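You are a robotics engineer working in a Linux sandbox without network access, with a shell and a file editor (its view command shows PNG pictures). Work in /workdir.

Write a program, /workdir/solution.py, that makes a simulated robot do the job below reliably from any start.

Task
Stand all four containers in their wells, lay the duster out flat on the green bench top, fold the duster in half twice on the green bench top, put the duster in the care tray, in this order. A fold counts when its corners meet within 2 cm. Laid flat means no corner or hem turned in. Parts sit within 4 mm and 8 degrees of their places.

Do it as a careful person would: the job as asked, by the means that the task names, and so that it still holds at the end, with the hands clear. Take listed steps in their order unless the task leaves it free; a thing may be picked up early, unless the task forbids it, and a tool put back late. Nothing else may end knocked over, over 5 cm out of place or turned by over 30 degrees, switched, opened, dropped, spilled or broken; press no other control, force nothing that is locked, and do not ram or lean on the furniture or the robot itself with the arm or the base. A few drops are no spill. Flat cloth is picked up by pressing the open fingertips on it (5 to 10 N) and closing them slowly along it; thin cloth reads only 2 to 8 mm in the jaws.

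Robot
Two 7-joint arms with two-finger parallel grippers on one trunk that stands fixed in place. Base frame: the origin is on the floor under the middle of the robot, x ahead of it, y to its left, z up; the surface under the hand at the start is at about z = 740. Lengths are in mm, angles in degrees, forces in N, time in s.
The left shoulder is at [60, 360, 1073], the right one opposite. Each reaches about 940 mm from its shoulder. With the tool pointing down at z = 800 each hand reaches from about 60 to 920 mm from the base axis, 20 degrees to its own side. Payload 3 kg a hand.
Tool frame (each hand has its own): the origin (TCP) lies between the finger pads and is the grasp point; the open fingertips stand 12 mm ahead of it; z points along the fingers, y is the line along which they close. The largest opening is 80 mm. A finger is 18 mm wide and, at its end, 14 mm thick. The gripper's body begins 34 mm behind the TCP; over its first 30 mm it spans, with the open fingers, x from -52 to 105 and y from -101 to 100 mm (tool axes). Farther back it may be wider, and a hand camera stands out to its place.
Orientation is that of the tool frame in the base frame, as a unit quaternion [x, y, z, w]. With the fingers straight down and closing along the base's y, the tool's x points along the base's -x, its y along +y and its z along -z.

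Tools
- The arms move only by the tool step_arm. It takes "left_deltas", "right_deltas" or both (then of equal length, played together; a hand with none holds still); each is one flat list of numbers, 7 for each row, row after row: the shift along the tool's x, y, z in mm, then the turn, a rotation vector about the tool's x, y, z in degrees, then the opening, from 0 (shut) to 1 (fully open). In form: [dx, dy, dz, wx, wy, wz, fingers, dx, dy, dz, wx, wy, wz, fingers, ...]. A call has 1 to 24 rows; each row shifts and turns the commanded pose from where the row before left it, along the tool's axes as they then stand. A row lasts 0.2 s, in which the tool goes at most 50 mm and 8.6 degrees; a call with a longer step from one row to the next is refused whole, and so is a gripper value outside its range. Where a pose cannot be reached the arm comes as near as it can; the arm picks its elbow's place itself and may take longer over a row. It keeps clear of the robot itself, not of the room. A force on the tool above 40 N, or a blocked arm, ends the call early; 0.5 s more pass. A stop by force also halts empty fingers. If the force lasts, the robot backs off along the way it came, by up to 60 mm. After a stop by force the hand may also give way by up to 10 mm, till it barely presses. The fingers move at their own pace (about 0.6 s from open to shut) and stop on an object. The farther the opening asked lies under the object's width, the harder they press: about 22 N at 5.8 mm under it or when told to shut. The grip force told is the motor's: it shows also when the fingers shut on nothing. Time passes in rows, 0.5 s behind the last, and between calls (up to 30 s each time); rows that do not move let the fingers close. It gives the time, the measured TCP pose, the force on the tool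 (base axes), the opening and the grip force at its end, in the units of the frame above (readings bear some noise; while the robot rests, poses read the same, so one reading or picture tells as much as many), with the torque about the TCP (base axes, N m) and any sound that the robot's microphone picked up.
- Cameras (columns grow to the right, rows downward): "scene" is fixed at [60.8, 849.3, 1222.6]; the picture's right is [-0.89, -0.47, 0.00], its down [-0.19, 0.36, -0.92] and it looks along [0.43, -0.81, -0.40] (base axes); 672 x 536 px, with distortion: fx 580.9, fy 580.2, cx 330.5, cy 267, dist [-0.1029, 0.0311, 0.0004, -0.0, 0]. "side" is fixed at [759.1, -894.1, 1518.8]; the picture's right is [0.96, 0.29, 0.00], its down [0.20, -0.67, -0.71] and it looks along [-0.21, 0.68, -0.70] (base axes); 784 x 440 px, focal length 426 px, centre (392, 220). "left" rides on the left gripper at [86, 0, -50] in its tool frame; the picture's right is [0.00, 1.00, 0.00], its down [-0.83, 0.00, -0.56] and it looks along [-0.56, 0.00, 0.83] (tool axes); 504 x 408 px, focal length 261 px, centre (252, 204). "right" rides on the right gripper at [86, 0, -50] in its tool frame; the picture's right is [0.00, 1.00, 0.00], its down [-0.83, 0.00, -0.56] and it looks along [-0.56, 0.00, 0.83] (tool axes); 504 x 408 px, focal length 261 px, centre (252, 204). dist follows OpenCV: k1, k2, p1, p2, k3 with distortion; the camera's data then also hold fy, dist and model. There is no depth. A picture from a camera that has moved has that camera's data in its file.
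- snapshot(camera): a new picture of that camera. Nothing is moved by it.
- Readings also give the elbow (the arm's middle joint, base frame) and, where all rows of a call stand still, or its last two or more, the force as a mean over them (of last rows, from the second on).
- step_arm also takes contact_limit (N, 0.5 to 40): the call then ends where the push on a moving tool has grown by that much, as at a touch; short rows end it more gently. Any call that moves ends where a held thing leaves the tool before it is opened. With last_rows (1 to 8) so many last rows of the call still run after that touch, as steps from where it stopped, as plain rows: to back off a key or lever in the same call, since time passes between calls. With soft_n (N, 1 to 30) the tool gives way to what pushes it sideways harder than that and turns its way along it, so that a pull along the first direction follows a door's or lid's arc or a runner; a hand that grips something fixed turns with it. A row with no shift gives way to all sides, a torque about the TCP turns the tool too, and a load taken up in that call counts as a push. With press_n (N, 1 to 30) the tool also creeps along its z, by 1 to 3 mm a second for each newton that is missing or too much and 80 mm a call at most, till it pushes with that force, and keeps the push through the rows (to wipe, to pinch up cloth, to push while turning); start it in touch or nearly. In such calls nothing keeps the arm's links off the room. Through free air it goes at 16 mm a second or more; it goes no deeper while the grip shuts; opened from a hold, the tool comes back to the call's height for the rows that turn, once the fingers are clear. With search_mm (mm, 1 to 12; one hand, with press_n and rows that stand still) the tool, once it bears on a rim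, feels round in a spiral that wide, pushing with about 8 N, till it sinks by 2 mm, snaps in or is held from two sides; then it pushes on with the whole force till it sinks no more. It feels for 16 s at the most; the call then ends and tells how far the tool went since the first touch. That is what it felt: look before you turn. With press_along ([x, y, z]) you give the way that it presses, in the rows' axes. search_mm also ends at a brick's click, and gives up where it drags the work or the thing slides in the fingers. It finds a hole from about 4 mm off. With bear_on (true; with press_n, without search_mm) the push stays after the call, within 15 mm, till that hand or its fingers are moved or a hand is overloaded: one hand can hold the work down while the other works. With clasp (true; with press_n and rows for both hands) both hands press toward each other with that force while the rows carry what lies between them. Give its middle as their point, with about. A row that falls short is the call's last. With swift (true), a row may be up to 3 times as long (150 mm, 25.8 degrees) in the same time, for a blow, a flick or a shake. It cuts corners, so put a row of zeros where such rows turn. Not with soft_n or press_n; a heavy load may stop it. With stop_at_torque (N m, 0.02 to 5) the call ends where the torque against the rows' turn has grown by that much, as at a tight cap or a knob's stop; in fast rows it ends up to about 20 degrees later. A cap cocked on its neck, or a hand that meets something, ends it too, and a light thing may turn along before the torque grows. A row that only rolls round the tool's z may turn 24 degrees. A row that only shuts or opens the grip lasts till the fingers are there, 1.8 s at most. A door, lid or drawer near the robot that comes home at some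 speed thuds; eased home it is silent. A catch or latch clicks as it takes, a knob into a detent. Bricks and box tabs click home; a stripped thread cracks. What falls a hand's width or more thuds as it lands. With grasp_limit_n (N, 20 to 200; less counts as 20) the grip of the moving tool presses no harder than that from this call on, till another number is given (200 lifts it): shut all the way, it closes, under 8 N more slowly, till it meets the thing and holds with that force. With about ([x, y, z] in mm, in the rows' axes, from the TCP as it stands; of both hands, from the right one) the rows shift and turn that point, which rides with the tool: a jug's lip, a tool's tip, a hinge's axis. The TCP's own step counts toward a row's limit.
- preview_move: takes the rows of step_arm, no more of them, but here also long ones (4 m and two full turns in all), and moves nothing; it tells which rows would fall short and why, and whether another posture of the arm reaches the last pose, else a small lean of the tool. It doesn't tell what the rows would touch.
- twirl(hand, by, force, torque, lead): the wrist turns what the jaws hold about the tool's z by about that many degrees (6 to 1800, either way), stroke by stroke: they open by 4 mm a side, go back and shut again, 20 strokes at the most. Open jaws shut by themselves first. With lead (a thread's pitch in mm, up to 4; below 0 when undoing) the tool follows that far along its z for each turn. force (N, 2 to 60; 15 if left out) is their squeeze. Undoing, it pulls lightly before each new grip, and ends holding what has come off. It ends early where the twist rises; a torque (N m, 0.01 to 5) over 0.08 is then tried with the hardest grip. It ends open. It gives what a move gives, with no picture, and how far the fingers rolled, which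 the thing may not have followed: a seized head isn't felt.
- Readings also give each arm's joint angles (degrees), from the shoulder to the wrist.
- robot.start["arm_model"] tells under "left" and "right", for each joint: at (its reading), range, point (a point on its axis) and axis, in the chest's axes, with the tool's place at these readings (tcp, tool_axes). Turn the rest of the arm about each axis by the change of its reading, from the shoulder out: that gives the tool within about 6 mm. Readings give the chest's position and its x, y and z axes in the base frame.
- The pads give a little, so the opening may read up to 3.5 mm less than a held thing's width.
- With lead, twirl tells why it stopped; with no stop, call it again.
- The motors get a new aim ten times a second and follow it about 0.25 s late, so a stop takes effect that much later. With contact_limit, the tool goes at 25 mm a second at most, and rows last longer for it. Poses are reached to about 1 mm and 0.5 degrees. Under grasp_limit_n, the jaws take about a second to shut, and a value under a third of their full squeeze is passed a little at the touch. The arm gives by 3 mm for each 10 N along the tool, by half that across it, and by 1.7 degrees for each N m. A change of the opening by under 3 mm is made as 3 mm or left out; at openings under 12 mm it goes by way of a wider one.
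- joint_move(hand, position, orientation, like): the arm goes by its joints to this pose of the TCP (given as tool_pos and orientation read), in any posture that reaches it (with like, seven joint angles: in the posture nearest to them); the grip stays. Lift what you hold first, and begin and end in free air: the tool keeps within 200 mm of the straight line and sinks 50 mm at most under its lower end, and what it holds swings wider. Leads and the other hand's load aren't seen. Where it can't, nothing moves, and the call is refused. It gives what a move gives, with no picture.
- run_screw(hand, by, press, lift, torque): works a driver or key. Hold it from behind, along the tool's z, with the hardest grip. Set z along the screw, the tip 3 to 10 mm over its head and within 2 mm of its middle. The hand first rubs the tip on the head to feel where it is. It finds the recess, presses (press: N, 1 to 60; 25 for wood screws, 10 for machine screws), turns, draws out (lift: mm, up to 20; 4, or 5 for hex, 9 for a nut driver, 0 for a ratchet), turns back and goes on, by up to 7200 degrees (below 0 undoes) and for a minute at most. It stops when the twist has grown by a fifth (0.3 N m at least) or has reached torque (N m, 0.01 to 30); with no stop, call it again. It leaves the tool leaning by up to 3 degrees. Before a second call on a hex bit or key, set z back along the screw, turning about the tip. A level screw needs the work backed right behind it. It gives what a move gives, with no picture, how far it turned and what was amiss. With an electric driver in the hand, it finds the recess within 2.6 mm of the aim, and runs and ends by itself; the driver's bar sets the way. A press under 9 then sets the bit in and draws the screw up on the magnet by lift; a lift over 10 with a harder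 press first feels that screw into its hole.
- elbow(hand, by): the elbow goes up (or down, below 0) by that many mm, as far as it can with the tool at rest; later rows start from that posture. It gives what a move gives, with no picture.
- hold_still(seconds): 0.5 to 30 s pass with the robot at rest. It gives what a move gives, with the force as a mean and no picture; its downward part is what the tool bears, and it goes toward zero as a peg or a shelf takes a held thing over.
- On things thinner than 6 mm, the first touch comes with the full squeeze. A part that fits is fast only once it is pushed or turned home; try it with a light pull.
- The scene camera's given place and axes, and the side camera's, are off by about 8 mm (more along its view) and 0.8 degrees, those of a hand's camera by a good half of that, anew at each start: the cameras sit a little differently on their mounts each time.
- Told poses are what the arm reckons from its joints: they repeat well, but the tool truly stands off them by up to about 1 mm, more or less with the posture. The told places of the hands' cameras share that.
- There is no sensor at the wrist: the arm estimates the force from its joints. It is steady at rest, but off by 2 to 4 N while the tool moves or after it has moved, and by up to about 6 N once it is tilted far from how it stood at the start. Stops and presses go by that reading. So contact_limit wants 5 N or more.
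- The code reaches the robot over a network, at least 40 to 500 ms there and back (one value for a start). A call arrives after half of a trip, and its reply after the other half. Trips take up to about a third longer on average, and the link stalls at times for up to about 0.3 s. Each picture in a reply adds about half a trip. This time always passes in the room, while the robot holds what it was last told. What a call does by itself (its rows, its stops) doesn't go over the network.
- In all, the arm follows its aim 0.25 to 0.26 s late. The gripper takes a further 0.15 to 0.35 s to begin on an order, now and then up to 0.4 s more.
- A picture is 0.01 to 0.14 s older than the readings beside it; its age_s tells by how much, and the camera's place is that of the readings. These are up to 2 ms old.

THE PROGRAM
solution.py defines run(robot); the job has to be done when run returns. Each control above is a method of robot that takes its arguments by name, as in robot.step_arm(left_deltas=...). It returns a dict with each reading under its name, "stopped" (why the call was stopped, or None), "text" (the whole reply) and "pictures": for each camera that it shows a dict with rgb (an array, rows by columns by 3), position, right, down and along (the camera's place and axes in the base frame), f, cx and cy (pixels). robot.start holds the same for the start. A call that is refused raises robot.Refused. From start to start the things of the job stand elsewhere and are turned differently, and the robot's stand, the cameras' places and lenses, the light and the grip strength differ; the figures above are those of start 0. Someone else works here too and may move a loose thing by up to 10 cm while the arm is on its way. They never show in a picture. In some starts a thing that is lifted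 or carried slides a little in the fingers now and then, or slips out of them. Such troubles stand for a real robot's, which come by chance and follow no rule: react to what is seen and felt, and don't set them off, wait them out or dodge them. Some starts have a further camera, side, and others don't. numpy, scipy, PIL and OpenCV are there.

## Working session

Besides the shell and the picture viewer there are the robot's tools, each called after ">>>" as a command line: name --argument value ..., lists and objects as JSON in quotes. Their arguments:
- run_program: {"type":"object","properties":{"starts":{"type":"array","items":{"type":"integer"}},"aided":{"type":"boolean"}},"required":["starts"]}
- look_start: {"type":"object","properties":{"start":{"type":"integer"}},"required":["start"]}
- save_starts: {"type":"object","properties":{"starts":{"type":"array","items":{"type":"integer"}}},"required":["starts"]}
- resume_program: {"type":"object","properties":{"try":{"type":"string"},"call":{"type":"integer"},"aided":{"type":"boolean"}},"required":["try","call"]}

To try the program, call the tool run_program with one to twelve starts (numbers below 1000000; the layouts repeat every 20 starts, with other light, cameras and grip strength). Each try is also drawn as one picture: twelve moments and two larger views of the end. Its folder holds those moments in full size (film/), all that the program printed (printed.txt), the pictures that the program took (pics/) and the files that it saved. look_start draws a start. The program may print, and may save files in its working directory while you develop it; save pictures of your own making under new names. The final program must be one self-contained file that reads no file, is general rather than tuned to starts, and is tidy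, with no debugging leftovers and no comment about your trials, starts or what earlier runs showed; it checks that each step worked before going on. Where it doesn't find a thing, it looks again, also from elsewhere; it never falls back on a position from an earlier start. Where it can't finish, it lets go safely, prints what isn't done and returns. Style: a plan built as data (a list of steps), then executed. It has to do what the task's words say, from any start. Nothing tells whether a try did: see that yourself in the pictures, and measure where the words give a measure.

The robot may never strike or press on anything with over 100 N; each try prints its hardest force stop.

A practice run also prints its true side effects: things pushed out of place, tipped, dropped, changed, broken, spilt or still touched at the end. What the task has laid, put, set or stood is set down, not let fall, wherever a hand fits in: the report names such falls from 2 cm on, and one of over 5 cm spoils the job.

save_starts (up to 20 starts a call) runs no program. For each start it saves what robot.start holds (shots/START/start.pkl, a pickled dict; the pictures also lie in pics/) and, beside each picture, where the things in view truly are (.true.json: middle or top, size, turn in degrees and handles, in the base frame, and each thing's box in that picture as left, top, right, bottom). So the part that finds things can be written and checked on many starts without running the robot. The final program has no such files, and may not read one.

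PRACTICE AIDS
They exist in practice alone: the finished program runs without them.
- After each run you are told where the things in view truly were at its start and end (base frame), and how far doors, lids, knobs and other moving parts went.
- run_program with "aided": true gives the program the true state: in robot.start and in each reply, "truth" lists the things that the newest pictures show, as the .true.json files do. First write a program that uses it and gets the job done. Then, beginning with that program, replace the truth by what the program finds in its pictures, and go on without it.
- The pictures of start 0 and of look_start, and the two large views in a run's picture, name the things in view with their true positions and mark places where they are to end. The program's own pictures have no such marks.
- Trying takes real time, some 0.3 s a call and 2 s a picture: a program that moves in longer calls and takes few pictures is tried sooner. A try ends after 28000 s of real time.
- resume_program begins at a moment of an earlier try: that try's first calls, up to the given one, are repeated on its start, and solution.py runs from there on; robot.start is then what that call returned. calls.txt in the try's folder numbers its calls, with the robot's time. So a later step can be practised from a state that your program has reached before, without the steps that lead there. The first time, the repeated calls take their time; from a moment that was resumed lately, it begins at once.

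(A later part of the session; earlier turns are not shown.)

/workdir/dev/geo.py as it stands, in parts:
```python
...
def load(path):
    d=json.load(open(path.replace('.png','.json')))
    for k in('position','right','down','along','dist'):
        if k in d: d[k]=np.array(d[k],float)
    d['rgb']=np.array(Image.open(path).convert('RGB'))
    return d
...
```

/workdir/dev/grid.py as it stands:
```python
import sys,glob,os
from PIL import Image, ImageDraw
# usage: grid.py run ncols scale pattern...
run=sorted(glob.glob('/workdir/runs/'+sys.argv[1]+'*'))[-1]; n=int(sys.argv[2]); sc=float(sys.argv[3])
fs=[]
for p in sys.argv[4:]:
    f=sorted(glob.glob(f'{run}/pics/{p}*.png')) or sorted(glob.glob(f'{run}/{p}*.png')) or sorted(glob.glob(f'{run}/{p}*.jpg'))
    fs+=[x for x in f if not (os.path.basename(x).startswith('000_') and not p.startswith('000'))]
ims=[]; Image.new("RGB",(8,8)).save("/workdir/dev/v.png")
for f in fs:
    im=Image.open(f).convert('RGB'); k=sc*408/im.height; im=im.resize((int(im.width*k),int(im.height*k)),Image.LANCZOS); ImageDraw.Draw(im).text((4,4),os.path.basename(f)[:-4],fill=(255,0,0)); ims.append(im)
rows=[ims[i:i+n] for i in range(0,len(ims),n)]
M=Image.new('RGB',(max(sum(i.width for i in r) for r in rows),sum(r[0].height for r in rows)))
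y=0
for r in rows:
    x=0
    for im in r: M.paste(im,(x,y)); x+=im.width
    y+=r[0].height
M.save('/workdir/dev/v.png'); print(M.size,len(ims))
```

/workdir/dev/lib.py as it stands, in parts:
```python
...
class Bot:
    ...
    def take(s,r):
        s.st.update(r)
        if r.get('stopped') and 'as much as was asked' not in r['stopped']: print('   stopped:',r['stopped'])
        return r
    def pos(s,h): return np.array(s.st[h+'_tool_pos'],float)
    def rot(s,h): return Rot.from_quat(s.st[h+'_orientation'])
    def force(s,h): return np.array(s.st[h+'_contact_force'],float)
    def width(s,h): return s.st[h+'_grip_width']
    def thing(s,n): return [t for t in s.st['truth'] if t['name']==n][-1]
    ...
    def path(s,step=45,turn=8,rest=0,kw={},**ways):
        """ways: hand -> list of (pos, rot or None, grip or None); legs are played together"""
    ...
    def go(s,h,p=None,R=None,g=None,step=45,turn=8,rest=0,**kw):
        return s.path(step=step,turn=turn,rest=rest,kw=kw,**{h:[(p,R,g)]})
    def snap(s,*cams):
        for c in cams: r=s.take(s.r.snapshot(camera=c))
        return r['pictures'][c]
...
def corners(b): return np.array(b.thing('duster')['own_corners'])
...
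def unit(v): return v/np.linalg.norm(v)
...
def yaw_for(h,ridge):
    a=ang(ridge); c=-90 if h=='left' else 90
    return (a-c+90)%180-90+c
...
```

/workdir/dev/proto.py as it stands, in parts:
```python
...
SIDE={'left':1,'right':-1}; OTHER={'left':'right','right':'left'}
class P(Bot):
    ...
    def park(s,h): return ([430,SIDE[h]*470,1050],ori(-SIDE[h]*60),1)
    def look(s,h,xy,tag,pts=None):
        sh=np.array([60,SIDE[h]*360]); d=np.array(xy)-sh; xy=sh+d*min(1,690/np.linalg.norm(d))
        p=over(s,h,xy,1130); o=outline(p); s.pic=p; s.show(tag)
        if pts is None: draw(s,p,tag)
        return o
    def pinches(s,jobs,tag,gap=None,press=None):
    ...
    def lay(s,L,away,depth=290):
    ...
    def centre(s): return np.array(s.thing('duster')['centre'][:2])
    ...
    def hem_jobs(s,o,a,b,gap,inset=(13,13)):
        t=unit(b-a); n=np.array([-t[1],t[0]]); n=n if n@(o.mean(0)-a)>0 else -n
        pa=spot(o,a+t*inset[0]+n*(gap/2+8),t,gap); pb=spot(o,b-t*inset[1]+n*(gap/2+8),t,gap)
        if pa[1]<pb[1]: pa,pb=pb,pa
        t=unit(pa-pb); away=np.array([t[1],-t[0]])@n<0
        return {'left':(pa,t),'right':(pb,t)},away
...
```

View /workdir/dev/v.png

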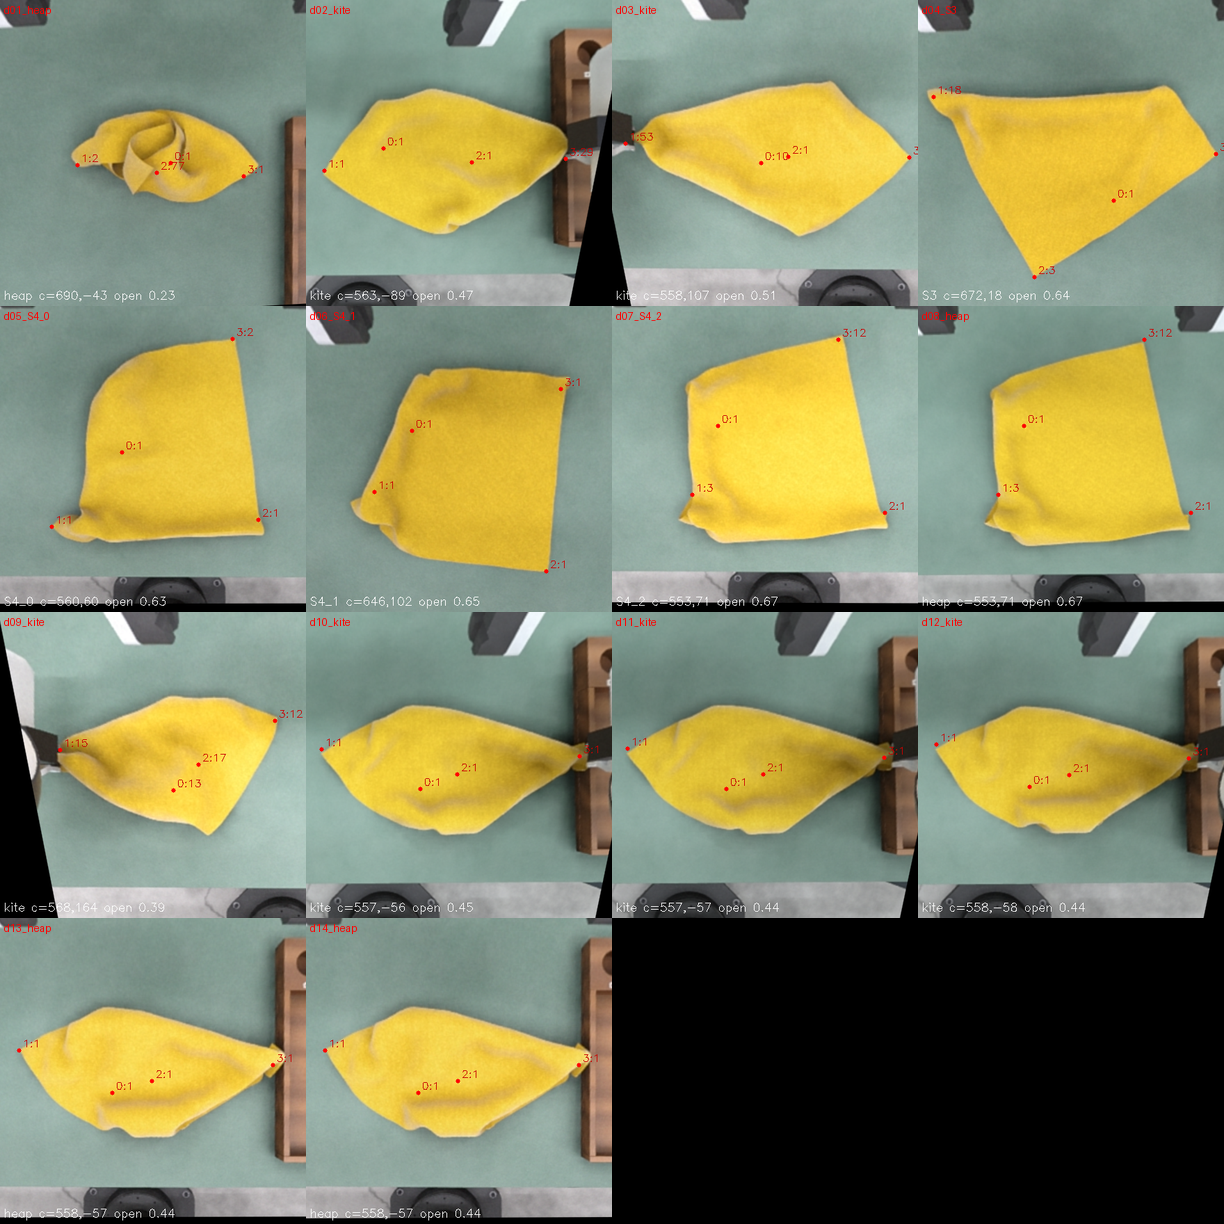

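```bash
cd /workdir; ls runs/011_start4/pics | grep png | tr '\n' ' '; grep -E "S3|S4" runs/011_start4/printed.txt | cut -c1-150; sed -n 80,100p runs/011_start4/calls.txt | cut -c1-150; python3 -c "
import json;d=json.load(open('shots/4/pics/000_scene.true.json')) if 0 else None"; ls shots/4 shots/4/pics; cat dev/geo.py
```

```text
000_left.png 000_right.png 000_scene.png 000_side.png 044_right.png 059_left.png 076_right.png 093_right.png 111_right.png 128_right.png 145_right.png 148_left.png 159_right.png 174_left.png 184_left.png 194_left.png 200_right.png 209_right.png   180 S3: (604,-43,1) (753,216,18) (494,71,3) (671,-190,1) top 29 open 0.64 w 79.6,79.6 Fy 0.1,1.4 rt 427
  226 S4_0: (570,105,1) (463,206,1) (473,-91,1) (733,-54,2) top 39 open 0.63 w 80.0,79.6 Fy -0.3,3.0 rt 527
  275 S4_1: (687,170,1) (599,224,1) (485,-23,1) (747,-44,1) top 42 open 0.65 w 80.0,80.0 Fy 0.8,0.7 rt 646
  323 S4_2: (601,139,1) (502,176,3) (476,-101,1) (725,-34,12) top 36 open 0.67 w 80.0,79.6 Fy -0.5,1.4 rt 739
80 217.2 s step_arm
81 221.4 s step_arm
82 225.7 s step_arm
83 226.1 s snapshot
84 230.7 s step_arm
85 235.2 s step_arm
86 237.4 s step_arm
87 239.9 s step_arm
88 248.8 s step_arm
89 251.2 s step_arm
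90 256.6 s step_arm
91 261.7 s step_arm
92 262.8 s step_arm
93 264.7 s step_arm
94 266.8 s step_arm
95 270.6 s step_arm
96 274.6 s step_arm
97 275.1 s snapshot
98 279.6 s step_arm
99 283.6 s step_arm
100 285.7 s step_arm
shots/4:
pics
start.pkl

shots/4/pics:
000_left.json
000_left.png
000_left.true.json
000_right.json
000_right.png
000_right.true.json
000_scene.json
000_scene.png
000_scene.true.json
000_side.json
000_side.png
000_side.true.json
import numpy as np, cv2, json, pickle
from PIL import Image
def load(path):
    d=json.load(open(path.replace('.png','.json')))
    for k in('position','right','down','along','dist'):
        if k in d: d[k]=np.array(d[k],float)
    d['rgb']=np.array(Image.open(path).convert('RGB'))
    return d
def project(p,X):
    X=np.asarray(X,float)-p['position']
    z=X@p['along']; x=X@p['right']/z; y=X@p['down']/z
    if 'dist' in p:
        k1,k2,p1,p2,k3=p['dist']; r=x*x+y*y; s=1+r*(k1+r*(k2+r*k3))
        x,y=x*s+2*p1*x*y+p2*(r+2*x*x), y*s+p1*(r+2*y*y)+2*p2*x*y
    return np.stack([p['cx']+p['f']*x,p['cy']+p.get('fy',p['f'])*y],-1)
def rect(p,x0,x1,y0,y1,z,res=1.0):
    xs=np.arange(x1,x0,-res); ys=np.arange(y1,y0,-res)
    X,Y=np.meshgrid(xs,ys,indexing='ij')
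    uv=project(p,np.stack([X,Y,np.full_like(X,z)],-1)).astype(np.float32)
    return cv2.remap(p['rgb'],uv[...,0]-.5,uv[...,1]-.5,cv2.INTER_CUBIC)
```

```bash
cd /workdir; grep snapshot runs/011_start4/calls.txt | tr '\n' ';'; head -3 runs/011_start4/calls.txt; python3 -c "
import json;d=json.load(open('shots/4/pics/000_scene.true.json'));print(json.dumps(d)[:2500])"
```

```text
33 71.8 s snapshot;43 108.3 s snapshot;56 143.5 s snapshot;69 180.8 s snapshot;83 226.1 s snapshot;97 275.1 s snapshot;111 323.6 s snapshot;114 331.7 s snapshot;124 366.3 s snapshot;137 402.5 s snapshot;146 421.7 s snapshot;155 442.8 s snapshot;161 455.3 s snapshot;169 477.7 s snapshot;1 3.2 s step_arm
2 5.0 s step_arm
3 6.7 s step_arm
{"time_s": 0.0, "things": [{"name": "light oil bottle", "centre": [764.0, 28.0, 790.0], "size": [33.0, 33.0, 100.0], "yaw": -125.0, "tilt": 0, "foot_top_z": [740.0, 840.0], "box": [422, 214, 441, 262]}, {"name": "metal polish pot", "centre": [679.0, 311.0, 766.0], "size": [46.0, 46.0, 53.0], "yaw": -30.0, "tilt": 0, "foot_top_z": [740.0, 793.0], "box": [390, 183, 410, 209]}, {"name": "grease tub", "centre": [585.0, 169.0, 770.0], "size": [30.0, 30.0, 60.0], "yaw": 25.0, "tilt": 0, "foot_top_z": [740.0, 800.0], "box": [350, 200, 363, 227]}, {"name": "wax stick", "centre": [575.0, 347.0, 771.0], "size": [24.0, 24.0, 62.0], "yaw": -132.0, "tilt": 0, "foot_top_z": [740.0, 802.0], "box": [357, 175, 367, 200]}, {"name": "duster", "centre": [690.0, -43.0, 760.0], "corners": [[627.0, -123.0, 741.0], [670.0, -186.0, 759.0], [739.0, 1.0, 753.0], [673.0, 66.0, 742.0]], "top_z": 819.0, "own_corners": [[676.0, -68.0, 741.0], [673.0, 66.0, 742.0], [662.0, -48.0, 817.0], [657.0, -173.0, 741.0]], "lies_open": 0.23, "box": [355, 231, 422, 305]}, {"name": "green bench top", "top":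 [660.0, -35.0, 740.0], "size": [930.0, 520.0], "yaw": 90.0}, {"name": "care tray", "top": [554.0, -350.0, 748.0], "size": [222.0, 220.0], "yaw": 90.0}, {"name": "care tray", "centre": [585.0, -350.0, 754.0], "size": [240.0, 300.0, 28.0], "yaw": -90.0, "tilt": 0, "foot_top_z": [740.0, 768.0], "box": [185, 294, 412, 427]}]}
```

```bash
cd /workdir; cat > dev/ex.py <<'E'
from proto import *
class E(P):
    def setup(s,tray=(585,-350)):
        s.xf=tray[0]-185; s.yt=tray[1]+120; s.yl=s.yt+660; s.yc=max(0,s.yt+270); s.gap=64; s.press=8; s.n=6; s.no=0
    def tr(s,tag=''):
        C=corners(s); d=np.linalg.norm(C-np.roll(C,-1,0),axis=1)
        print(f"{s.st['clock']:4.0f} {tag}: {' '.join('(%d,%d,%d)'%tuple(c) for c in C-[0,0,740])} sides {d.round()} open {s.thing('duster')['lies_open']}")
    def show(s,tag=''): s.tr(tag)
    def open_pressed(s,H,g,n=6,press=6,shift=(0,0,0)):
        rows={h:[0]*7*3 for h in H}
        for h in H:
            d=s.rot(h).inv().apply(shift)/n
            for i in range(1,n+1): rows[h]+=[*d,0,0,0,g*i/n]
            rows[h]+=[0,0,0,0,0,0,g]*2; s.grip[h]=g
        s.take(s.r.step_arm(**{h+'_deltas':[float(v) for v in rows[h]] for h in H},press_n=press))
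    def wipe(s,moves,press=5,step=12,wait=4):
        n=int(np.ceil(max(np.linalg.norm(m) for m in moves.values())/step)); rows={}
        for h,m in moves.items():
            d=s.rot(h).inv().apply([*m,0])/n; rows[h]=[[0,0,0,0,0,0,s.grip[h]]]*wait+[[*d,0,0,0,s.grip[h]]]*n
        for a in range(0,n+wait,24):
            s.take(s.r.step_arm(**{h+'_deltas':[float(v) for r in rows[h][a:a+24] for v in r] for h in moves},press_n=press))
    def view(s,tag,h='right',xy=None):
        s.path(**{k:[([*s.pos(k)[:2],max(880,s.pos(k)[2])],)] for k in SIDE})
        s.path(**{OTHER[h]:[s.park(OTHER[h])]})
        return s.look(h,s.centre() if xy is None else xy,tag)
E
cat > solution.py <<'E'
import sys; sys.path.insert(0,'/workdir/dev')
from ex import *
def run(robot):
    b=E(robot); b.setup()
    o=b.look('right',b.centre(),'a'); C=corners(b)[:,:2]
    jobs,away=b.hem_jobs(o,C[2],C[3],b.gap,(14,14)); print(jobs,away)
    b.pinches(jobs,'hem')
    L=np.linalg.norm(jobs['left'][0]-jobs['right'][0])
    b.lay(L-3,away,270)
    b.go('left',b.pos('left')+[0,0,0],rest=1)
    b.open_pressed(['left','right'],.9); b.tr('opened')
    b.view('b')
E
```

```text
(no output)
```

>>> resume_program --try "011_start4" --call 69 --aided true

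```text
start 4: the program ran to its end; ended at 232 s after 15 calls; force stops 2, the hardest at 40 N; side effects: none; picture: runs/012_start4/film.png
truly, at the start (base frame, mm): light oil bottle middle [764.0, 28.0, 790.0], turned -125.0 degrees; metal polish pot middle [679.0, 311.0, 766.0], turned -30.0 degrees; grease tub middle [585.0, 169.0, 770.0], turned 25.0 degrees; wax stick middle [575.0, 347.0, 771.0], turned -132.0 degrees; duster middle [690.0, -43.0, 760.0], its own corners [[676.0, -68.0, 741.0], [673.0, 66.0, 742.0], [662.0, -48.0, 817.0], [657.0, -173.0, 741.0]], 23% lying open; green bench top top [660.0, -35.0, 740.0], turned 90.0 degrees; care tray top [554.0, -350.0, 748.0], turned 90.0 degrees; care tray middle [585.0, -350.0, 754.0], turned -90.0 degrees
truly, at the end (base frame, mm): light oil bottle middle [430.0, 403.0, 790.0], turned -126.0 degrees; metal polish pot middle [597.0, 406.0, 766.0], turned -30.0 degrees; grease tub middle [523.0, 404.0, 770.0], turned 26.0 degrees; wax stick middle [481.0, 405.0, 771.0], turned -134.0 degrees; duster middle [599.0, 40.0, 742.0], its own corners [[746.0, -114.0, 741.0], [742.0, 202.0, 741.0], [525.0, 197.0, 741.0], [513.0, -118.0, 741.0]], 84% lying open; green bench top top [660.0, -35.0, 740.0], turned 90.0 degrees; care tray top [554.0, -350.0, 748.0], turned 90.0 degrees; light switch rocker middle [933.0, 250.0, 1193.0], turned to 7.0 degrees (shut -7.0, open 7.0)
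truly, parts that move: light switch rocker turns from -7 (shut) to 7 (open) degrees: 7 at the start, 7 to 7 on the way, 7 at the end; door lever turns from 0 (shut) to 40 (open) degrees: -0 at the start, -0 to -0 on the way, -0 at the end
 182 a: (604,-43,1) (753,216,18) (494,71,3) (671,-190,1) sides [299. 297. 315. 162.] open 0.64
{'left': (array([535. ,  81.9]), array([-0.6,  0.8])), 'right': (array([ 696.2, -156. ]), array([-0.6,  0.8]))} False
   pinch hem left [535.   81.9] err [ 0.4 -0.1] z,F,T [753.9   9.3   0.2] w 2.4 2.4
   pinch hem right [ 696.2 -156. ] err [-0.3 -1. ] z,F,T [754.1   7.4   0.1] w 2.8 2.8
 212 hang2: (782,-110,29) (786,201,32) (787,198,265) (796,-112,263) sides [311. 233. 310. 234.] open 0.14
   at [ 790.9  183.4 1034.9] [ 789.5  -99.7 1035.6]
 217 laid: (739,-115,1) (739,202,1) (496,196,1) (496,-112,1) sides [317. 243. 308. 243.] open 0.85
   at [481.1 183.3 759.5] [ 480.5 -101.8  759.9]
 223 opened: (746,-114,1) (742,202,1) (525,197,1) (531,-112,0) sides [316. 217. 309. 215.] open 0.81
 231 b: (746,-114,1) (742,202,1) (525,197,1) (513,-118,1) sides [316. 217. 315. 233.] open 0.84
```

```bash
cd /workdir; python3 dev/grid.py 012_start4 2 1.2 d0; tail -18 runs/012_start4/calls.txt | tr '\n' ';'; ls runs/012_start4/film
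```

```text
(978, 489) 2
67 176.4 s step_arm;68 180.3 s step_arm;69 180.8 s snapshot;70 182.2 s step_arm;71 182.6 s snapshot;72 187.3 s step_arm;73 189.3 s step_arm;74 191.8 s step_arm;75 205.1 s step_arm;76 206.8 s step_arm;77 211.9 s step_arm;78 216.8 s step_arm;79 218.2 s step_arm;80 222.9 s step_arm;81 225.2 s step_arm;82 227.7 s step_arm;83 231.1 s step_arm;84 231.4 s snapshot;00_0s.png
01_18s.png
02_30s.png
03_48s.png
04_68s.png
05_81s.png
06_104s.png
07_120s.png
08_148s.png
09_180s.png
10_205s.png
11_232s.png
```

View /workdir/dev/v.png

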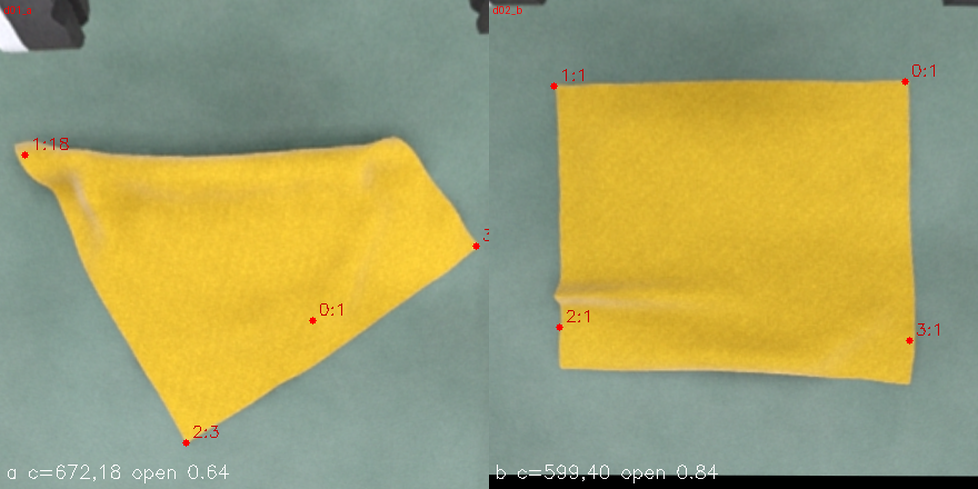

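```bash
cd /workdir; cat > solution.py <<'E'
import sys; sys.path.insert(0,'/workdir/dev')
from ex import *
def run(robot):
    b=E(robot); b.setup(); b.snap('right')
    P={'left':[700,170],'right':[700,-85]}
    b.path(**{h:[([*P[h],860],ori(-SIDE[h]*90),0)] for h in P}); b.path(step=30,**{h:[([*P[h],759],)] for h in P},rest=1)
    for k in range(4):
        b.wipe({h:np.array([35,0]) for h in P},5); b.snap('left'); b.tr('wipe'); print(b.pos('left'),b.force('left'))
    b.view('b')
E
```

```text
(no output)
```

>>> resume_program --try "012_start4" --call 84 --aided true

```text
start 4: the program ran to its end; ended at 258 s after 15 calls; force stops 0; side effects: none; picture: runs/013_start4/film.png
truly, at the start (base frame, mm): light oil bottle middle [764.0, 28.0, 790.0], turned -125.0 degrees; metal polish pot middle [679.0, 311.0, 766.0], turned -30.0 degrees; grease tub middle [585.0, 169.0, 770.0], turned 25.0 degrees; wax stick middle [575.0, 347.0, 771.0], turned -132.0 degrees; duster middle [690.0, -43.0, 760.0], its own corners [[676.0, -68.0, 741.0], [673.0, 66.0, 742.0], [662.0, -48.0, 817.0], [657.0, -173.0, 741.0]], 23% lying open; green bench top top [660.0, -35.0, 740.0], turned 90.0 degrees; care tray top [554.0, -350.0, 748.0], turned 90.0 degrees; care tray middle [585.0, -350.0, 754.0], turned -90.0 degrees
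truly, at the end (base frame, mm): light oil bottle middle [430.0, 403.0, 790.0], turned -126.0 degrees; metal polish pot middle [597.0, 406.0, 766.0], turned -30.0 degrees; grease tub middle [523.0, 404.0, 770.0], turned 26.0 degrees; wax stick middle [481.0, 405.0, 771.0], turned -134.0 degrees; duster middle [696.0, 47.0, 741.0], its own corners [[837.0, -116.0, 741.0], [855.0, 200.0, 741.0], [617.0, 207.0, 741.0], [603.0, -107.0, 741.0]], 88% lying open; green bench top top [660.0, -35.0, 740.0], turned 90.0 degrees; care tray top [554.0, -350.0, 748.0], turned 90.0 degrees; care tray middle [585.0, -350.0, 754.0], turned -90.0 degrees; light switch rocker middle [933.0, 250.0, 1193.0], turned to 7.0 degrees (shut -7.0, open 7.0)
truly, parts that move: light switch rocker turns from -7 (shut) to 7 (open) degrees: 7 at the start, 7 to 7 on the way, 7 at the end
 241 wipe: (763,-115,1) (772,202,1) (534,202,1) (526,-111,1) sides [317. 238. 313. 237.] open 0.9
[735.2 168.3 753.8] [-0.9  0.2  6.4]
 244 wipe: (798,-116,1) (808,202,1) (570,203,1) (560,-110,1) sides [318. 238. 313. 238.] open 0.89
[770.3 168.5 753.9] [-2.5  0.3  5.1]
 247 wipe: (833,-116,1) (842,202,1) (604,202,1) (596,-110,1) sides [318. 238. 312. 237.] open 0.9
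[805.  168.8 753.7] [-1.6 -0.5  5.5]
 250 wipe: (837,-116,1) (855,201,1) (617,207,1) (603,-107,1) sides [318. 238. 314. 234.] open 0.89
[817.3 168.6 754. ] [0.2 1.7 6.6]
 258 b: (837,-116,1) (855,200,1) (617,207,1) (603,-107,1) sides [317. 238. 314. 234.] open 0.88
```

```bash
cd /workdir; cat > solution.py <<'E'
import sys; sys.path.insert(0,'/workdir/dev')
from ex import *
def run(robot):
    b=E(robot); b.setup(); b.snap('left'); L=283; H=['left','right']
    def pose(h,x,z):
        tilt=np.clip((x-690)/4,0,28)*np.clip((z-790)/150,0,1)
        return ([x,b.yc+SIDE[h]*L/2,z],Rot.from_euler('y',-tilt,degrees=True)*ori(-SIDE[h]*90))
    def mv(*pts,step=22,rest=1): b.path(step=step,rest=rest,**{h:[pose(h,*p) for p in pts] for h in H})
    mv((765,1010),(520,800),(470,790)); b.snap('left'); b.tr('a')
    mv((490,772),step=6); b.snap('left'); b.tr('b')
    mv((510,759),step=6); b.snap('left'); b.tr('c')
    b.take(robot.step_arm(left_deltas=[0]*35,right_deltas=[0]*35,press_n=6)); b.snap('left'); b.tr('d')
    b.open_pressed(H,.9); b.snap('left'); b.tr('opened')
    b.path(**{h:[(b.pos(h)+[0,0,30],)] for h in H},rest=2); b.snap('left'); b.tr('up')
    b.view('b')
E
```

```text
(no output)
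```

>>> resume_program --try "012_start4" --call 77 --aided true

```text
start 4: the program ran to its end; ended at 244 s after 17 calls; force stops 0; side effects: none; picture: runs/014_start4/film.png
truly, at the start (base frame, mm): light oil bottle middle [764.0, 28.0, 790.0], turned -125.0 degrees; metal polish pot middle [679.0, 311.0, 766.0], turned -30.0 degrees; grease tub middle [585.0, 169.0, 770.0], turned 25.0 degrees; wax stick middle [575.0, 347.0, 771.0], turned -132.0 degrees; duster middle [690.0, -43.0, 760.0], its own corners [[676.0, -68.0, 741.0], [673.0, 66.0, 742.0], [662.0, -48.0, 817.0], [657.0, -173.0, 741.0]], 23% lying open; green bench top top [660.0, -35.0, 740.0], turned 90.0 degrees; care tray top [554.0, -350.0, 748.0], turned 90.0 degrees; care tray middle [585.0, -350.0, 754.0], turned -90.0 degrees
truly, at the end (base frame, mm): light oil bottle middle [430.0, 403.0, 790.0], turned -126.0 degrees; metal polish pot middle [597.0, 406.0, 766.0], turned -30.0 degrees; grease tub middle [523.0, 404.0, 770.0], turned 26.0 degrees; wax stick middle [481.0, 405.0, 771.0], turned -134.0 degrees; duster middle [570.0, 31.0, 743.0], its own corners [[693.0, -137.0, 741.0], [722.0, 178.0, 741.0], [472.0, 195.0, 741.0], [457.0, -114.0, 747.0]], 79% lying open; green bench top top [660.0, -35.0, 740.0], turned 90.0 degrees; care tray top [554.0, -350.0, 748.0], turned 90.0 degrees; light switch rocker middle [933.0, 250.0, 1193.0], turned to 7.0 degrees (shut -7.0, open 7.0)
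truly, parts that move: light switch rocker turns from -7 (shut) to 7 (open) degrees: 7 at the start, 7 to 7 on the way, 7 at the end
 218 a: (717,-114,1) (718,202,1) (459,197,19) (462,-112,18) sides [316. 260. 309. 256.] open 0.82
 220 b: (718,-114,1) (719,202,1) (477,195,4) (480,-112,1) sides [316. 242. 307. 238.] open 0.79
 223 c: (718,-114,1) (718,202,1) (491,196,1) (490,-113,1) sides [316. 227. 309. 228.] open 0.75
 226 d: (718,-114,1) (718,202,1) (491,196,1) (490,-113,2) sides [316. 227. 309. 228.] open 0.75
 232 opened: (693,-137,1) (721,179,1) (471,195,1) (456,-112,2) sides [317. 251. 307. 238.] open 0.79
 234 up: (693,-137,1) (722,178,1) (472,195,1) (457,-114,7) sides [316. 251. 309. 237.] open 0.79
 243 b: (693,-137,1) (722,178,1) (472,195,1) (457,-114,7) sides [316. 251. 309. 237.] open 0.79
```

```bash
cd /workdir; ls runs/014_start4/pics | grep png | tr '\n' ' '; python3 dev/grid.py 014_start4 4 .9 0 1 d0
```

```text
107_left.png 110_left.png 112_left.png 114_left.png 116_left.png 119_left.png 121_left.png 125_right.png (1812, 1101) 9
```

View /workdir/dev/v.png

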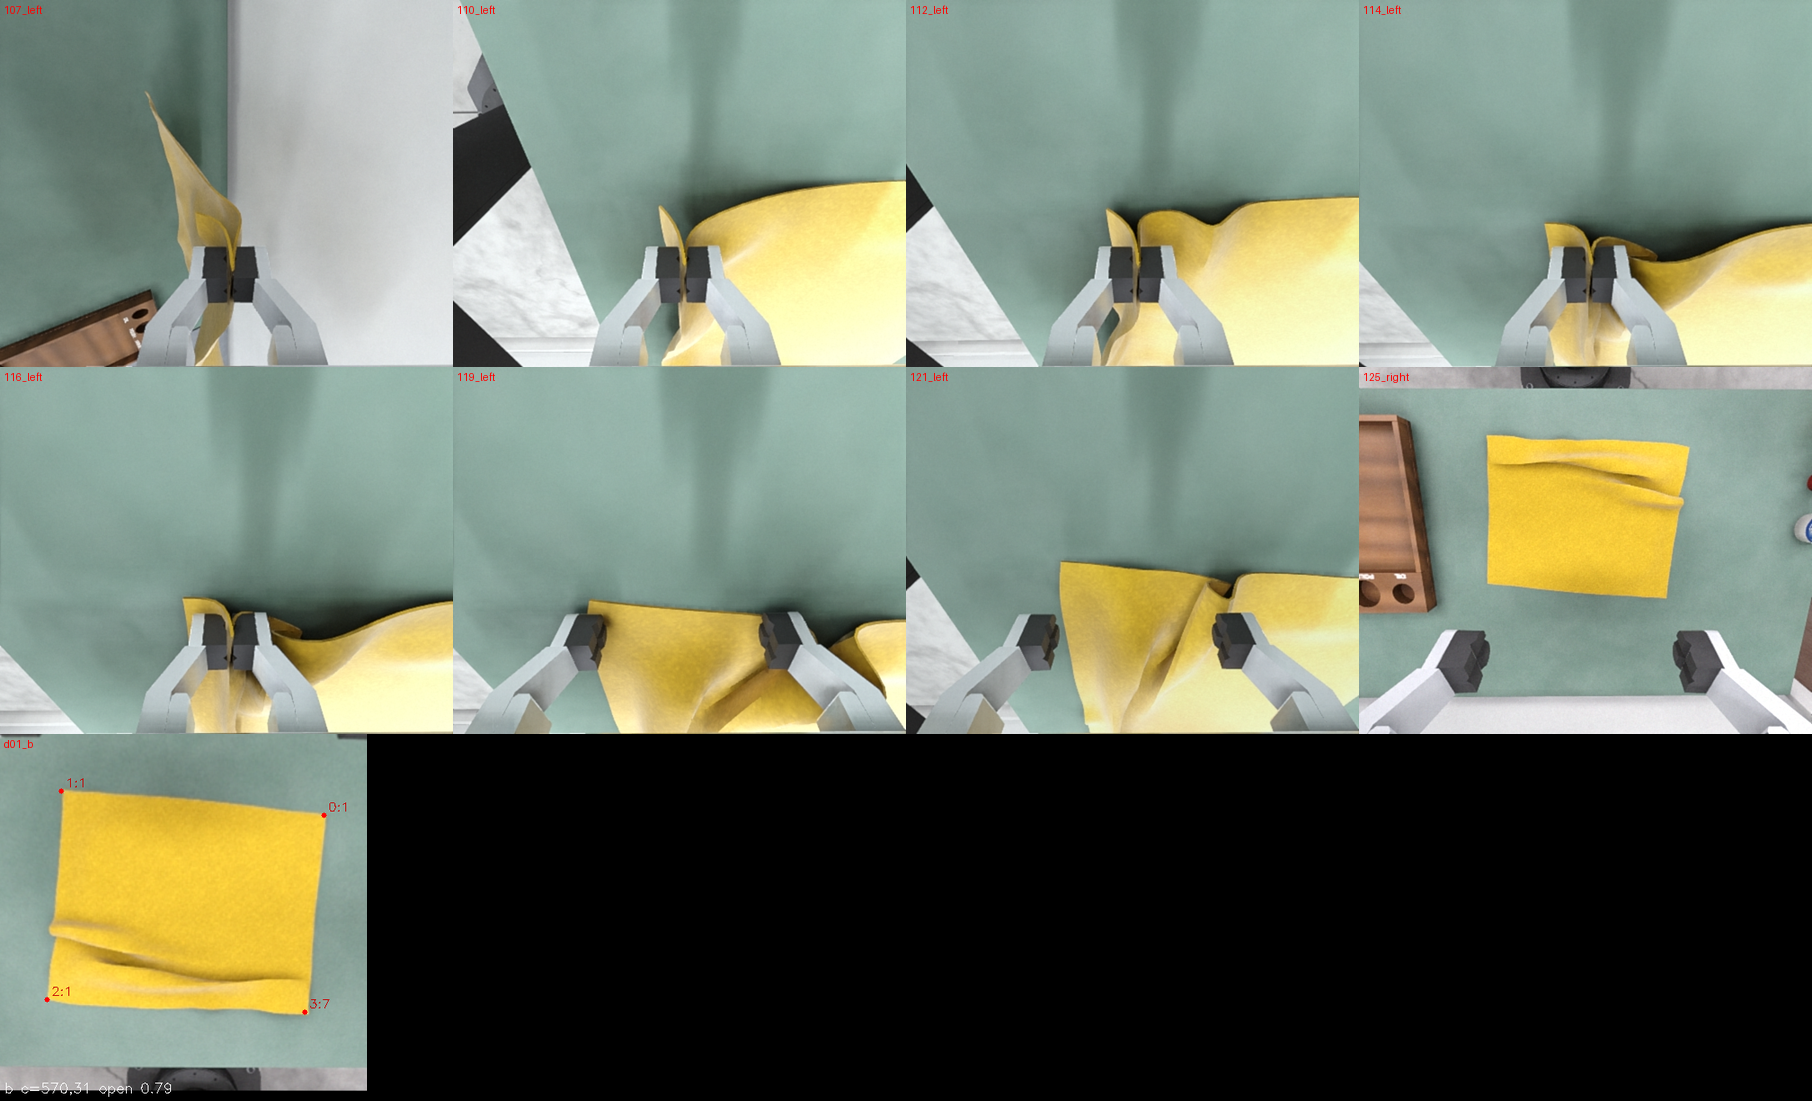

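```bash
cd /workdir; cat > solution.py <<'E'
import sys; sys.path.insert(0,'/workdir/dev')
from ex import *
def run(robot):
    b=E(robot); b.setup(); b.snap('left'); L=283; H=['left','right']
    def pose(h,x,z):
        tilt=np.clip((x-690)/4,0,28)*np.clip((z-790)/150,0,1)
        return ([x,b.yc+SIDE[h]*L/2,z],Rot.from_euler('y',-tilt,degrees=True)*ori(-SIDE[h]*90))
    def mv(*pts,step=22,rest=1): b.path(step=step,rest=rest,**{h:[pose(h,*p) for p in pts] for h in H})
    mv((765,1010),(560,805),(525,785)); b.snap('left'); b.tr('a')
    mv((527,772),(535,758),step=5); b.snap('left'); b.tr('c')
    b.wipe({h:np.array([-40,0]) for h in H},5,10); b.snap('left'); b.tr('d')
    b.open_pressed(H,.9,shift=(-40,0,0)); b.snap('left'); b.tr('opened')
    b.path(**{h:[(b.pos(h)+[0,0,30],)] for h in H},rest=2); b.snap('left'); b.tr('up')
    b.view('b')
E
```

```text
(no output)
```

>>> resume_program --try "012_start4" --call 77 --aided true

```text
start 4: the program ran to its end; ended at 239 s after 15 calls; force stops 0; side effects: none; picture: runs/015_start4/film.png
truly, at the start (base frame, mm): light oil bottle middle [764.0, 28.0, 790.0], turned -125.0 degrees; metal polish pot middle [679.0, 311.0, 766.0], turned -30.0 degrees; grease tub middle [585.0, 169.0, 770.0], turned 25.0 degrees; wax stick middle [575.0, 347.0, 771.0], turned -132.0 degrees; duster middle [690.0, -43.0, 760.0], its own corners [[676.0, -68.0, 741.0], [673.0, 66.0, 742.0], [662.0, -48.0, 817.0], [657.0, -173.0, 741.0]], 23% lying open; green bench top top [660.0, -35.0, 740.0], turned 90.0 degrees; care tray top [554.0, -350.0, 748.0], turned 90.0 degrees; care tray middle [585.0, -350.0, 754.0], turned -90.0 degrees
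truly, at the end (base frame, mm): light oil bottle middle [430.0, 403.0, 790.0], turned -126.0 degrees; metal polish pot middle [597.0, 406.0, 766.0], turned -30.0 degrees; grease tub middle [523.0, 404.0, 770.0], turned 26.0 degrees; wax stick middle [481.0, 405.0, 771.0], turned -134.0 degrees; duster middle [579.0, 44.0, 742.0], its own corners [[740.0, -106.0, 741.0], [729.0, 210.0, 741.0], [413.0, 192.0, 742.0], [425.0, -110.0, 744.0]], 98% lying open; green bench top top [660.0, -35.0, 740.0], turned 90.0 degrees; care tray top [554.0, -350.0, 748.0], turned 90.0 degrees; light switch rocker middle [933.0, 250.0, 1193.0], turned to 7.0 degrees (shut -7.0, open 7.0)
truly, parts that move: light switch rocker turns from -7 (shut) to 7 (open) degrees: 7 at the start, 7 to 7 on the way, 7 at the end
 217 a: (774,-114,1) (775,202,1) (515,197,14) (517,-112,13) sides [316. 260. 309. 257.] open 0.83
 220 c: (776,-114,1) (777,202,1) (515,194,1) (515,-109,1) sides [316. 262. 303. 261.] open 0.84
 224 d: (750,-117,1) (754,199,1) (476,194,1) (475,-108,1) sides [316. 278. 302. 275.] open 0.87
 227 opened: (741,-106,1) (728,210,1) (412,194,0) (426,-110,3) sides [316. 316. 304. 315.] open 0.98
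 229 up: (740,-106,1) (729,210,1) (413,192,2) (425,-110,4) sides [316. 317. 302. 315.] open 0.98
 238 b: (740,-106,1) (729,210,1) (413,192,2) (425,-110,4) sides [316. 317. 302. 315.] open 0.98
```

```bash
cd /workdir; python3 dev/grid.py 015_start4 4 .8 1 d0; grep -h "left the tool" runs/011_*/printed.txt | wc -l;  grep -B3 "left the tool" runs/011_*/printed.txt | cut -c1-120 | head -30
```

```text
(1612, 652) 8
5
runs/011_start0/printed.txt-   stopped: stopped in row 15 (left hand): the force on the tool passed its limit at 40 N (t
runs/011_start0/printed.txt-   stopped: stopped in row 5 (left hand): the force on the tool passed its limit at 40 N (th
runs/011_start0/printed.txt-   stopped: stopped in row 9 (left hand): the force on the tool passed its limit at 40 N (th
runs/011_start0/printed.txt:   stopped: stopped in row 4 (left hand): the held thing left the tool; the commanded pose i
--
runs/011_start1/printed.txt-   at [763.7  83.6 760.9] [764.7 -82.4 761.3]
runs/011_start1/printed.txt-  213 S4_1: (758,-20,2) (775,93,2) (513,61,1) (529,-155,14) top 38 open 0.58 w 80.0,80.0 Fy 
runs/011_start1/printed.txt-   sides [266.1 114.3 263.9 217. ]
runs/011_start1/printed.txt:   stopped: stopped in row 10 (left hand): the held thing left the tool; the commanded pose 
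--
runs/011_start2/printed.txt-gap 76 press 6 n 5
runs/011_start2/printed.txt:   stopped: stopped in row 4 (left hand): the held thing left the tool; the commanded pose i
--
runs/011_start4/printed.txt-gap 64 press 6 n 12
runs/011_start4/printed.txt-   stopped: stopped in row 13 (left hand): the force on the tool passed its limit at 40 N (t
runs/011_start4/printed.txt-   stopped: stopped in row 5 (left hand): the force on the tool passed its limit at 40 N (th
runs/011_start4/printed.txt:   stopped: stopped in row 5 (left hand): the held thing left the tool; the commanded pose i
--
runs/011_start5/printed.txt-   kite length 703.8980892146249
runs/011_start5/printed.txt-   stopped: stopped in row 6 (right hand): the force on the tool passed its limit at 46 N (t
runs/011_start5/printed.txt-   pinch Q right [ 631. -312.] err [2.3 0. ] z,F,T [779.  10.  -0.] w 22.3 21.5
runs/011_start5/printed.txt:   stopped: stopped in row 4 (right hand): the held thing left the tool; the commanded pose 
```

View /workdir/dev/v.png

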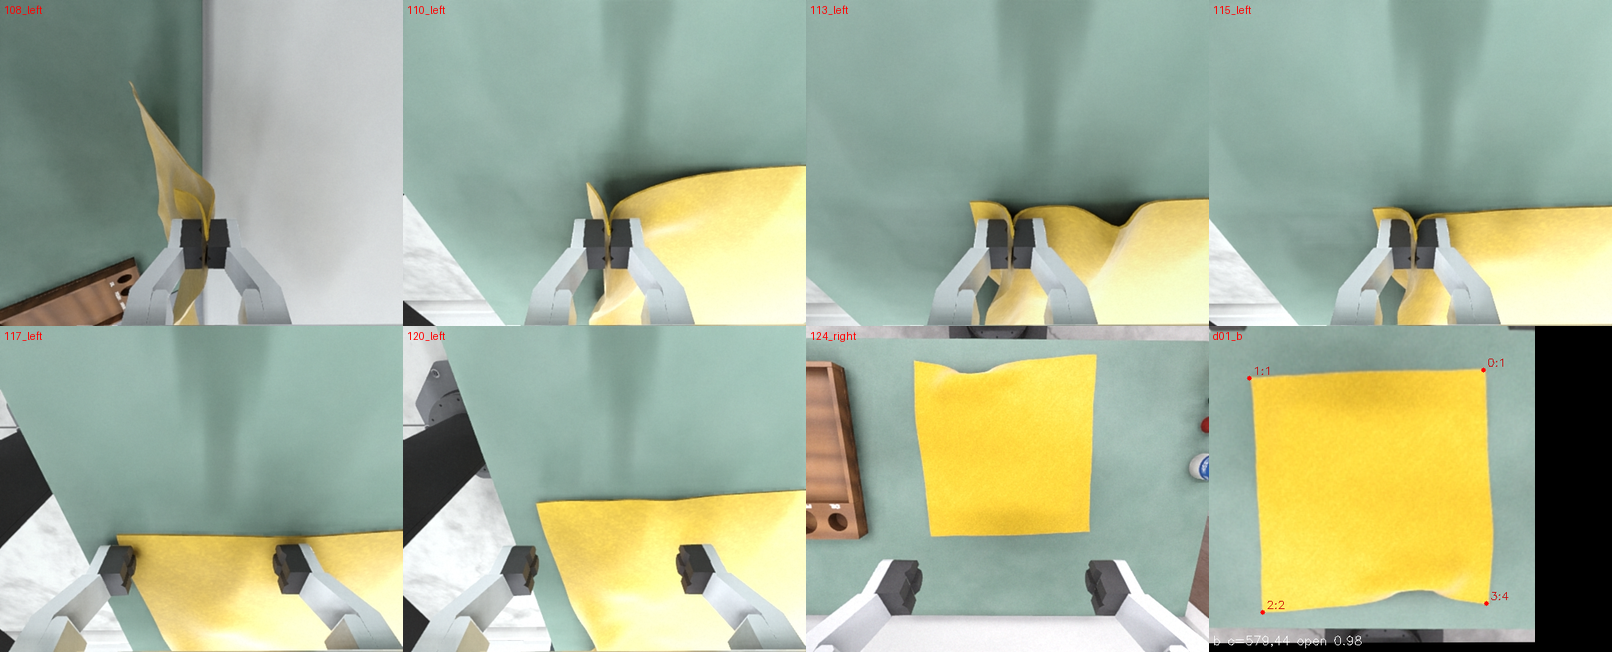

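```bash
cd /workdir; tail -2 runs/015_start4/calls.txt; cat >> dev/ex.py <<'E'
    def pinch_at(s,jobs,tag):
        """jobs: hand -> (xy, yaw)"""
        g=s.gap/80
        s.path(**{h:[([*xy,850],ori(y),g)] for h,(xy,y) in jobs.items()})
        s.path(step=30,rest=1,**{h:[([*xy,775],),([*xy,759],)] for h,(xy,r) in jobs.items()})
        rows=[0,0,0,0,0,0,g]*7
        for i in range(1,s.n+1): rows+=[0,0,0,0,0,0,g*(1-i/s.n)]
        rows+=[0]*7*2
        s.take(s.r.step_arm(**{h+'_deltas':rows for h in jobs},press_n=s.press))
        for h in jobs: s.grip[h]=0
        print('  pinch',tag,[(s.pos(h),s.width(h)) for h in jobs])
    def foldlay(s,H,d,half=158,shift=(0,0),back=60):
        """lift by the ridge and lay along d"""
        P={h:s.pos(h)[:2]+shift for h in H}; z=740+half-s.gap/2+12
        s.path(step=25,rest=2,**{h:[([*s.pos(h)[:2],800],),([*(P[h]-d*back),z+20],)] for h in H}); s.snap(H[0]); s.tr('hang')
        n=half-s.gap/2
        s.path(step=15,rest=1,**{h:[([*(P[h]+d*(a-back)),zz],) for a,zz in((45,z-15),(n+15,775),(n+35,762))] for h in H}); s.snap(H[0]); s.tr('laid')
        s.path(rest=1,**{h:[(None,None,.45)] for h in H})
        s.path(step=15,**{h:[([*(s.pos(h)[:2]+d*12),810],)] for h in H})
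E
cat > solution.py <<'E'
import sys; sys.path.insert(0,'/workdir/dev')
from ex import *
def run(robot):
    b=E(robot); b.setup(); b.snap('right'); H=['left','right']
    C=corners(b)[:,:2]; l=(C[1]+C[2])/2; r=(C[0]+C[3])/2; t=unit(l-r)
    b.pinch_at({'left':(l-t*14,yaw_for('left',t)),'right':(r+t*14,yaw_for('right',t))},'f1')
    b.foldlay(H,np.array([t[1],-t[0]]))
    b.view('f1')
    C=corners(b)[:,:2]; l=(C[1]+C[2])/2; r=(C[0]+C[3])/2; t=unit(l-r); n=np.array([t[1],-t[0]])
    b.pinch_at({'right':((l+r)/2+n*70,ang(n))},'f2')
    b.foldlay(['right'],-t)
    b.view('f2')
E
```

```text
91 238.1 s step_arm
92 238.5 s snapshot
```

>>> resume_program --try "015_start4" --call 92 --aided true

```text
start 4: the program ran to its end; ended at 312 s after 27 calls; force stops 0; side effects: none; picture: runs/016_start4/film.png
truly, at the start (base frame, mm): light oil bottle middle [764.0, 28.0, 790.0], turned -125.0 degrees; metal polish pot middle [679.0, 311.0, 766.0], turned -30.0 degrees; grease tub middle [585.0, 169.0, 770.0], turned 25.0 degrees; wax stick middle [575.0, 347.0, 771.0], turned -132.0 degrees; duster middle [690.0, -43.0, 760.0], its own corners [[676.0, -68.0, 741.0], [673.0, 66.0, 742.0], [662.0, -48.0, 817.0], [657.0, -173.0, 741.0]], 23% lying open; green bench top top [660.0, -35.0, 740.0], turned 90.0 degrees; care tray top [554.0, -350.0, 748.0], turned 90.0 degrees; care tray middle [585.0, -350.0, 754.0], turned -90.0 degrees
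truly, at the end (base frame, mm): light oil bottle middle [430.0, 403.0, 790.0], turned -126.0 degrees; metal polish pot middle [597.0, 406.0, 766.0], turned -30.0 degrees; grease tub middle [523.0, 404.0, 770.0], turned 26.0 degrees; wax stick middle [481.0, 405.0, 771.0], turned -134.0 degrees; duster middle [623.0, -7.0, 752.0], its own corners [[577.0, 31.0, 741.0], [599.0, 86.0, 741.0], [526.0, 63.0, 741.0], [614.0, 8.0, 741.0]], 27% lying open; green bench top top [660.0, -35.0, 740.0], turned 90.0 degrees; care tray top [554.0, -350.0, 748.0], turned 90.0 degrees; light switch rocker middle [933.0, 250.0, 1193.0], turned to 7.0 degrees (shut -7.0, open 7.0)
truly, parts that move: light switch rocker turns from -7 (shut) to 7 (open) degrees: 7 at the start, 7 to 7 on the way, 7 at the end
  pinch f1 [(array([572.3, 186.3, 754.1]), 3.2), (array([582.9, -94. , 753.9]), 2.4)]
 264 hang: (532,-114,2) (522,201,3) (506,201,5) (517,-117,4) sides [315.  16. 318.  15.] open 0.1
 269 laid: (551,-113,1) (578,201,1) (535,198,3) (549,-115,3) sides [315.  43. 313.   3.] open 0.47
 281 f1: (550,-113,1) (578,201,1) (535,198,3) (548,-115,3) sides [315.  43. 313.   3.] open 0.52
  pinch f2 [(array([623.8,  42.6, 755. ]), 4.0)]
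 298 hang: (595,75,1) (601,118,1) (559,126,12) (611,57,1) sides [43. 44. 87. 24.] open 0.14
 303 laid: (577,30,1) (601,78,1) (520,49,17) (615,8,1) sides [ 54.  88. 105.  44.] open 0.23
 312 f2: (577,31,1) (599,86,1) (526,63,1) (614,8,1) sides [ 59.  77. 104.  44.] open 0.27
```

```bash
cd /workdir; python3 dev/grid.py 016_start4 4 .8 1 d0
```

```text
(1612, 978) 10
```

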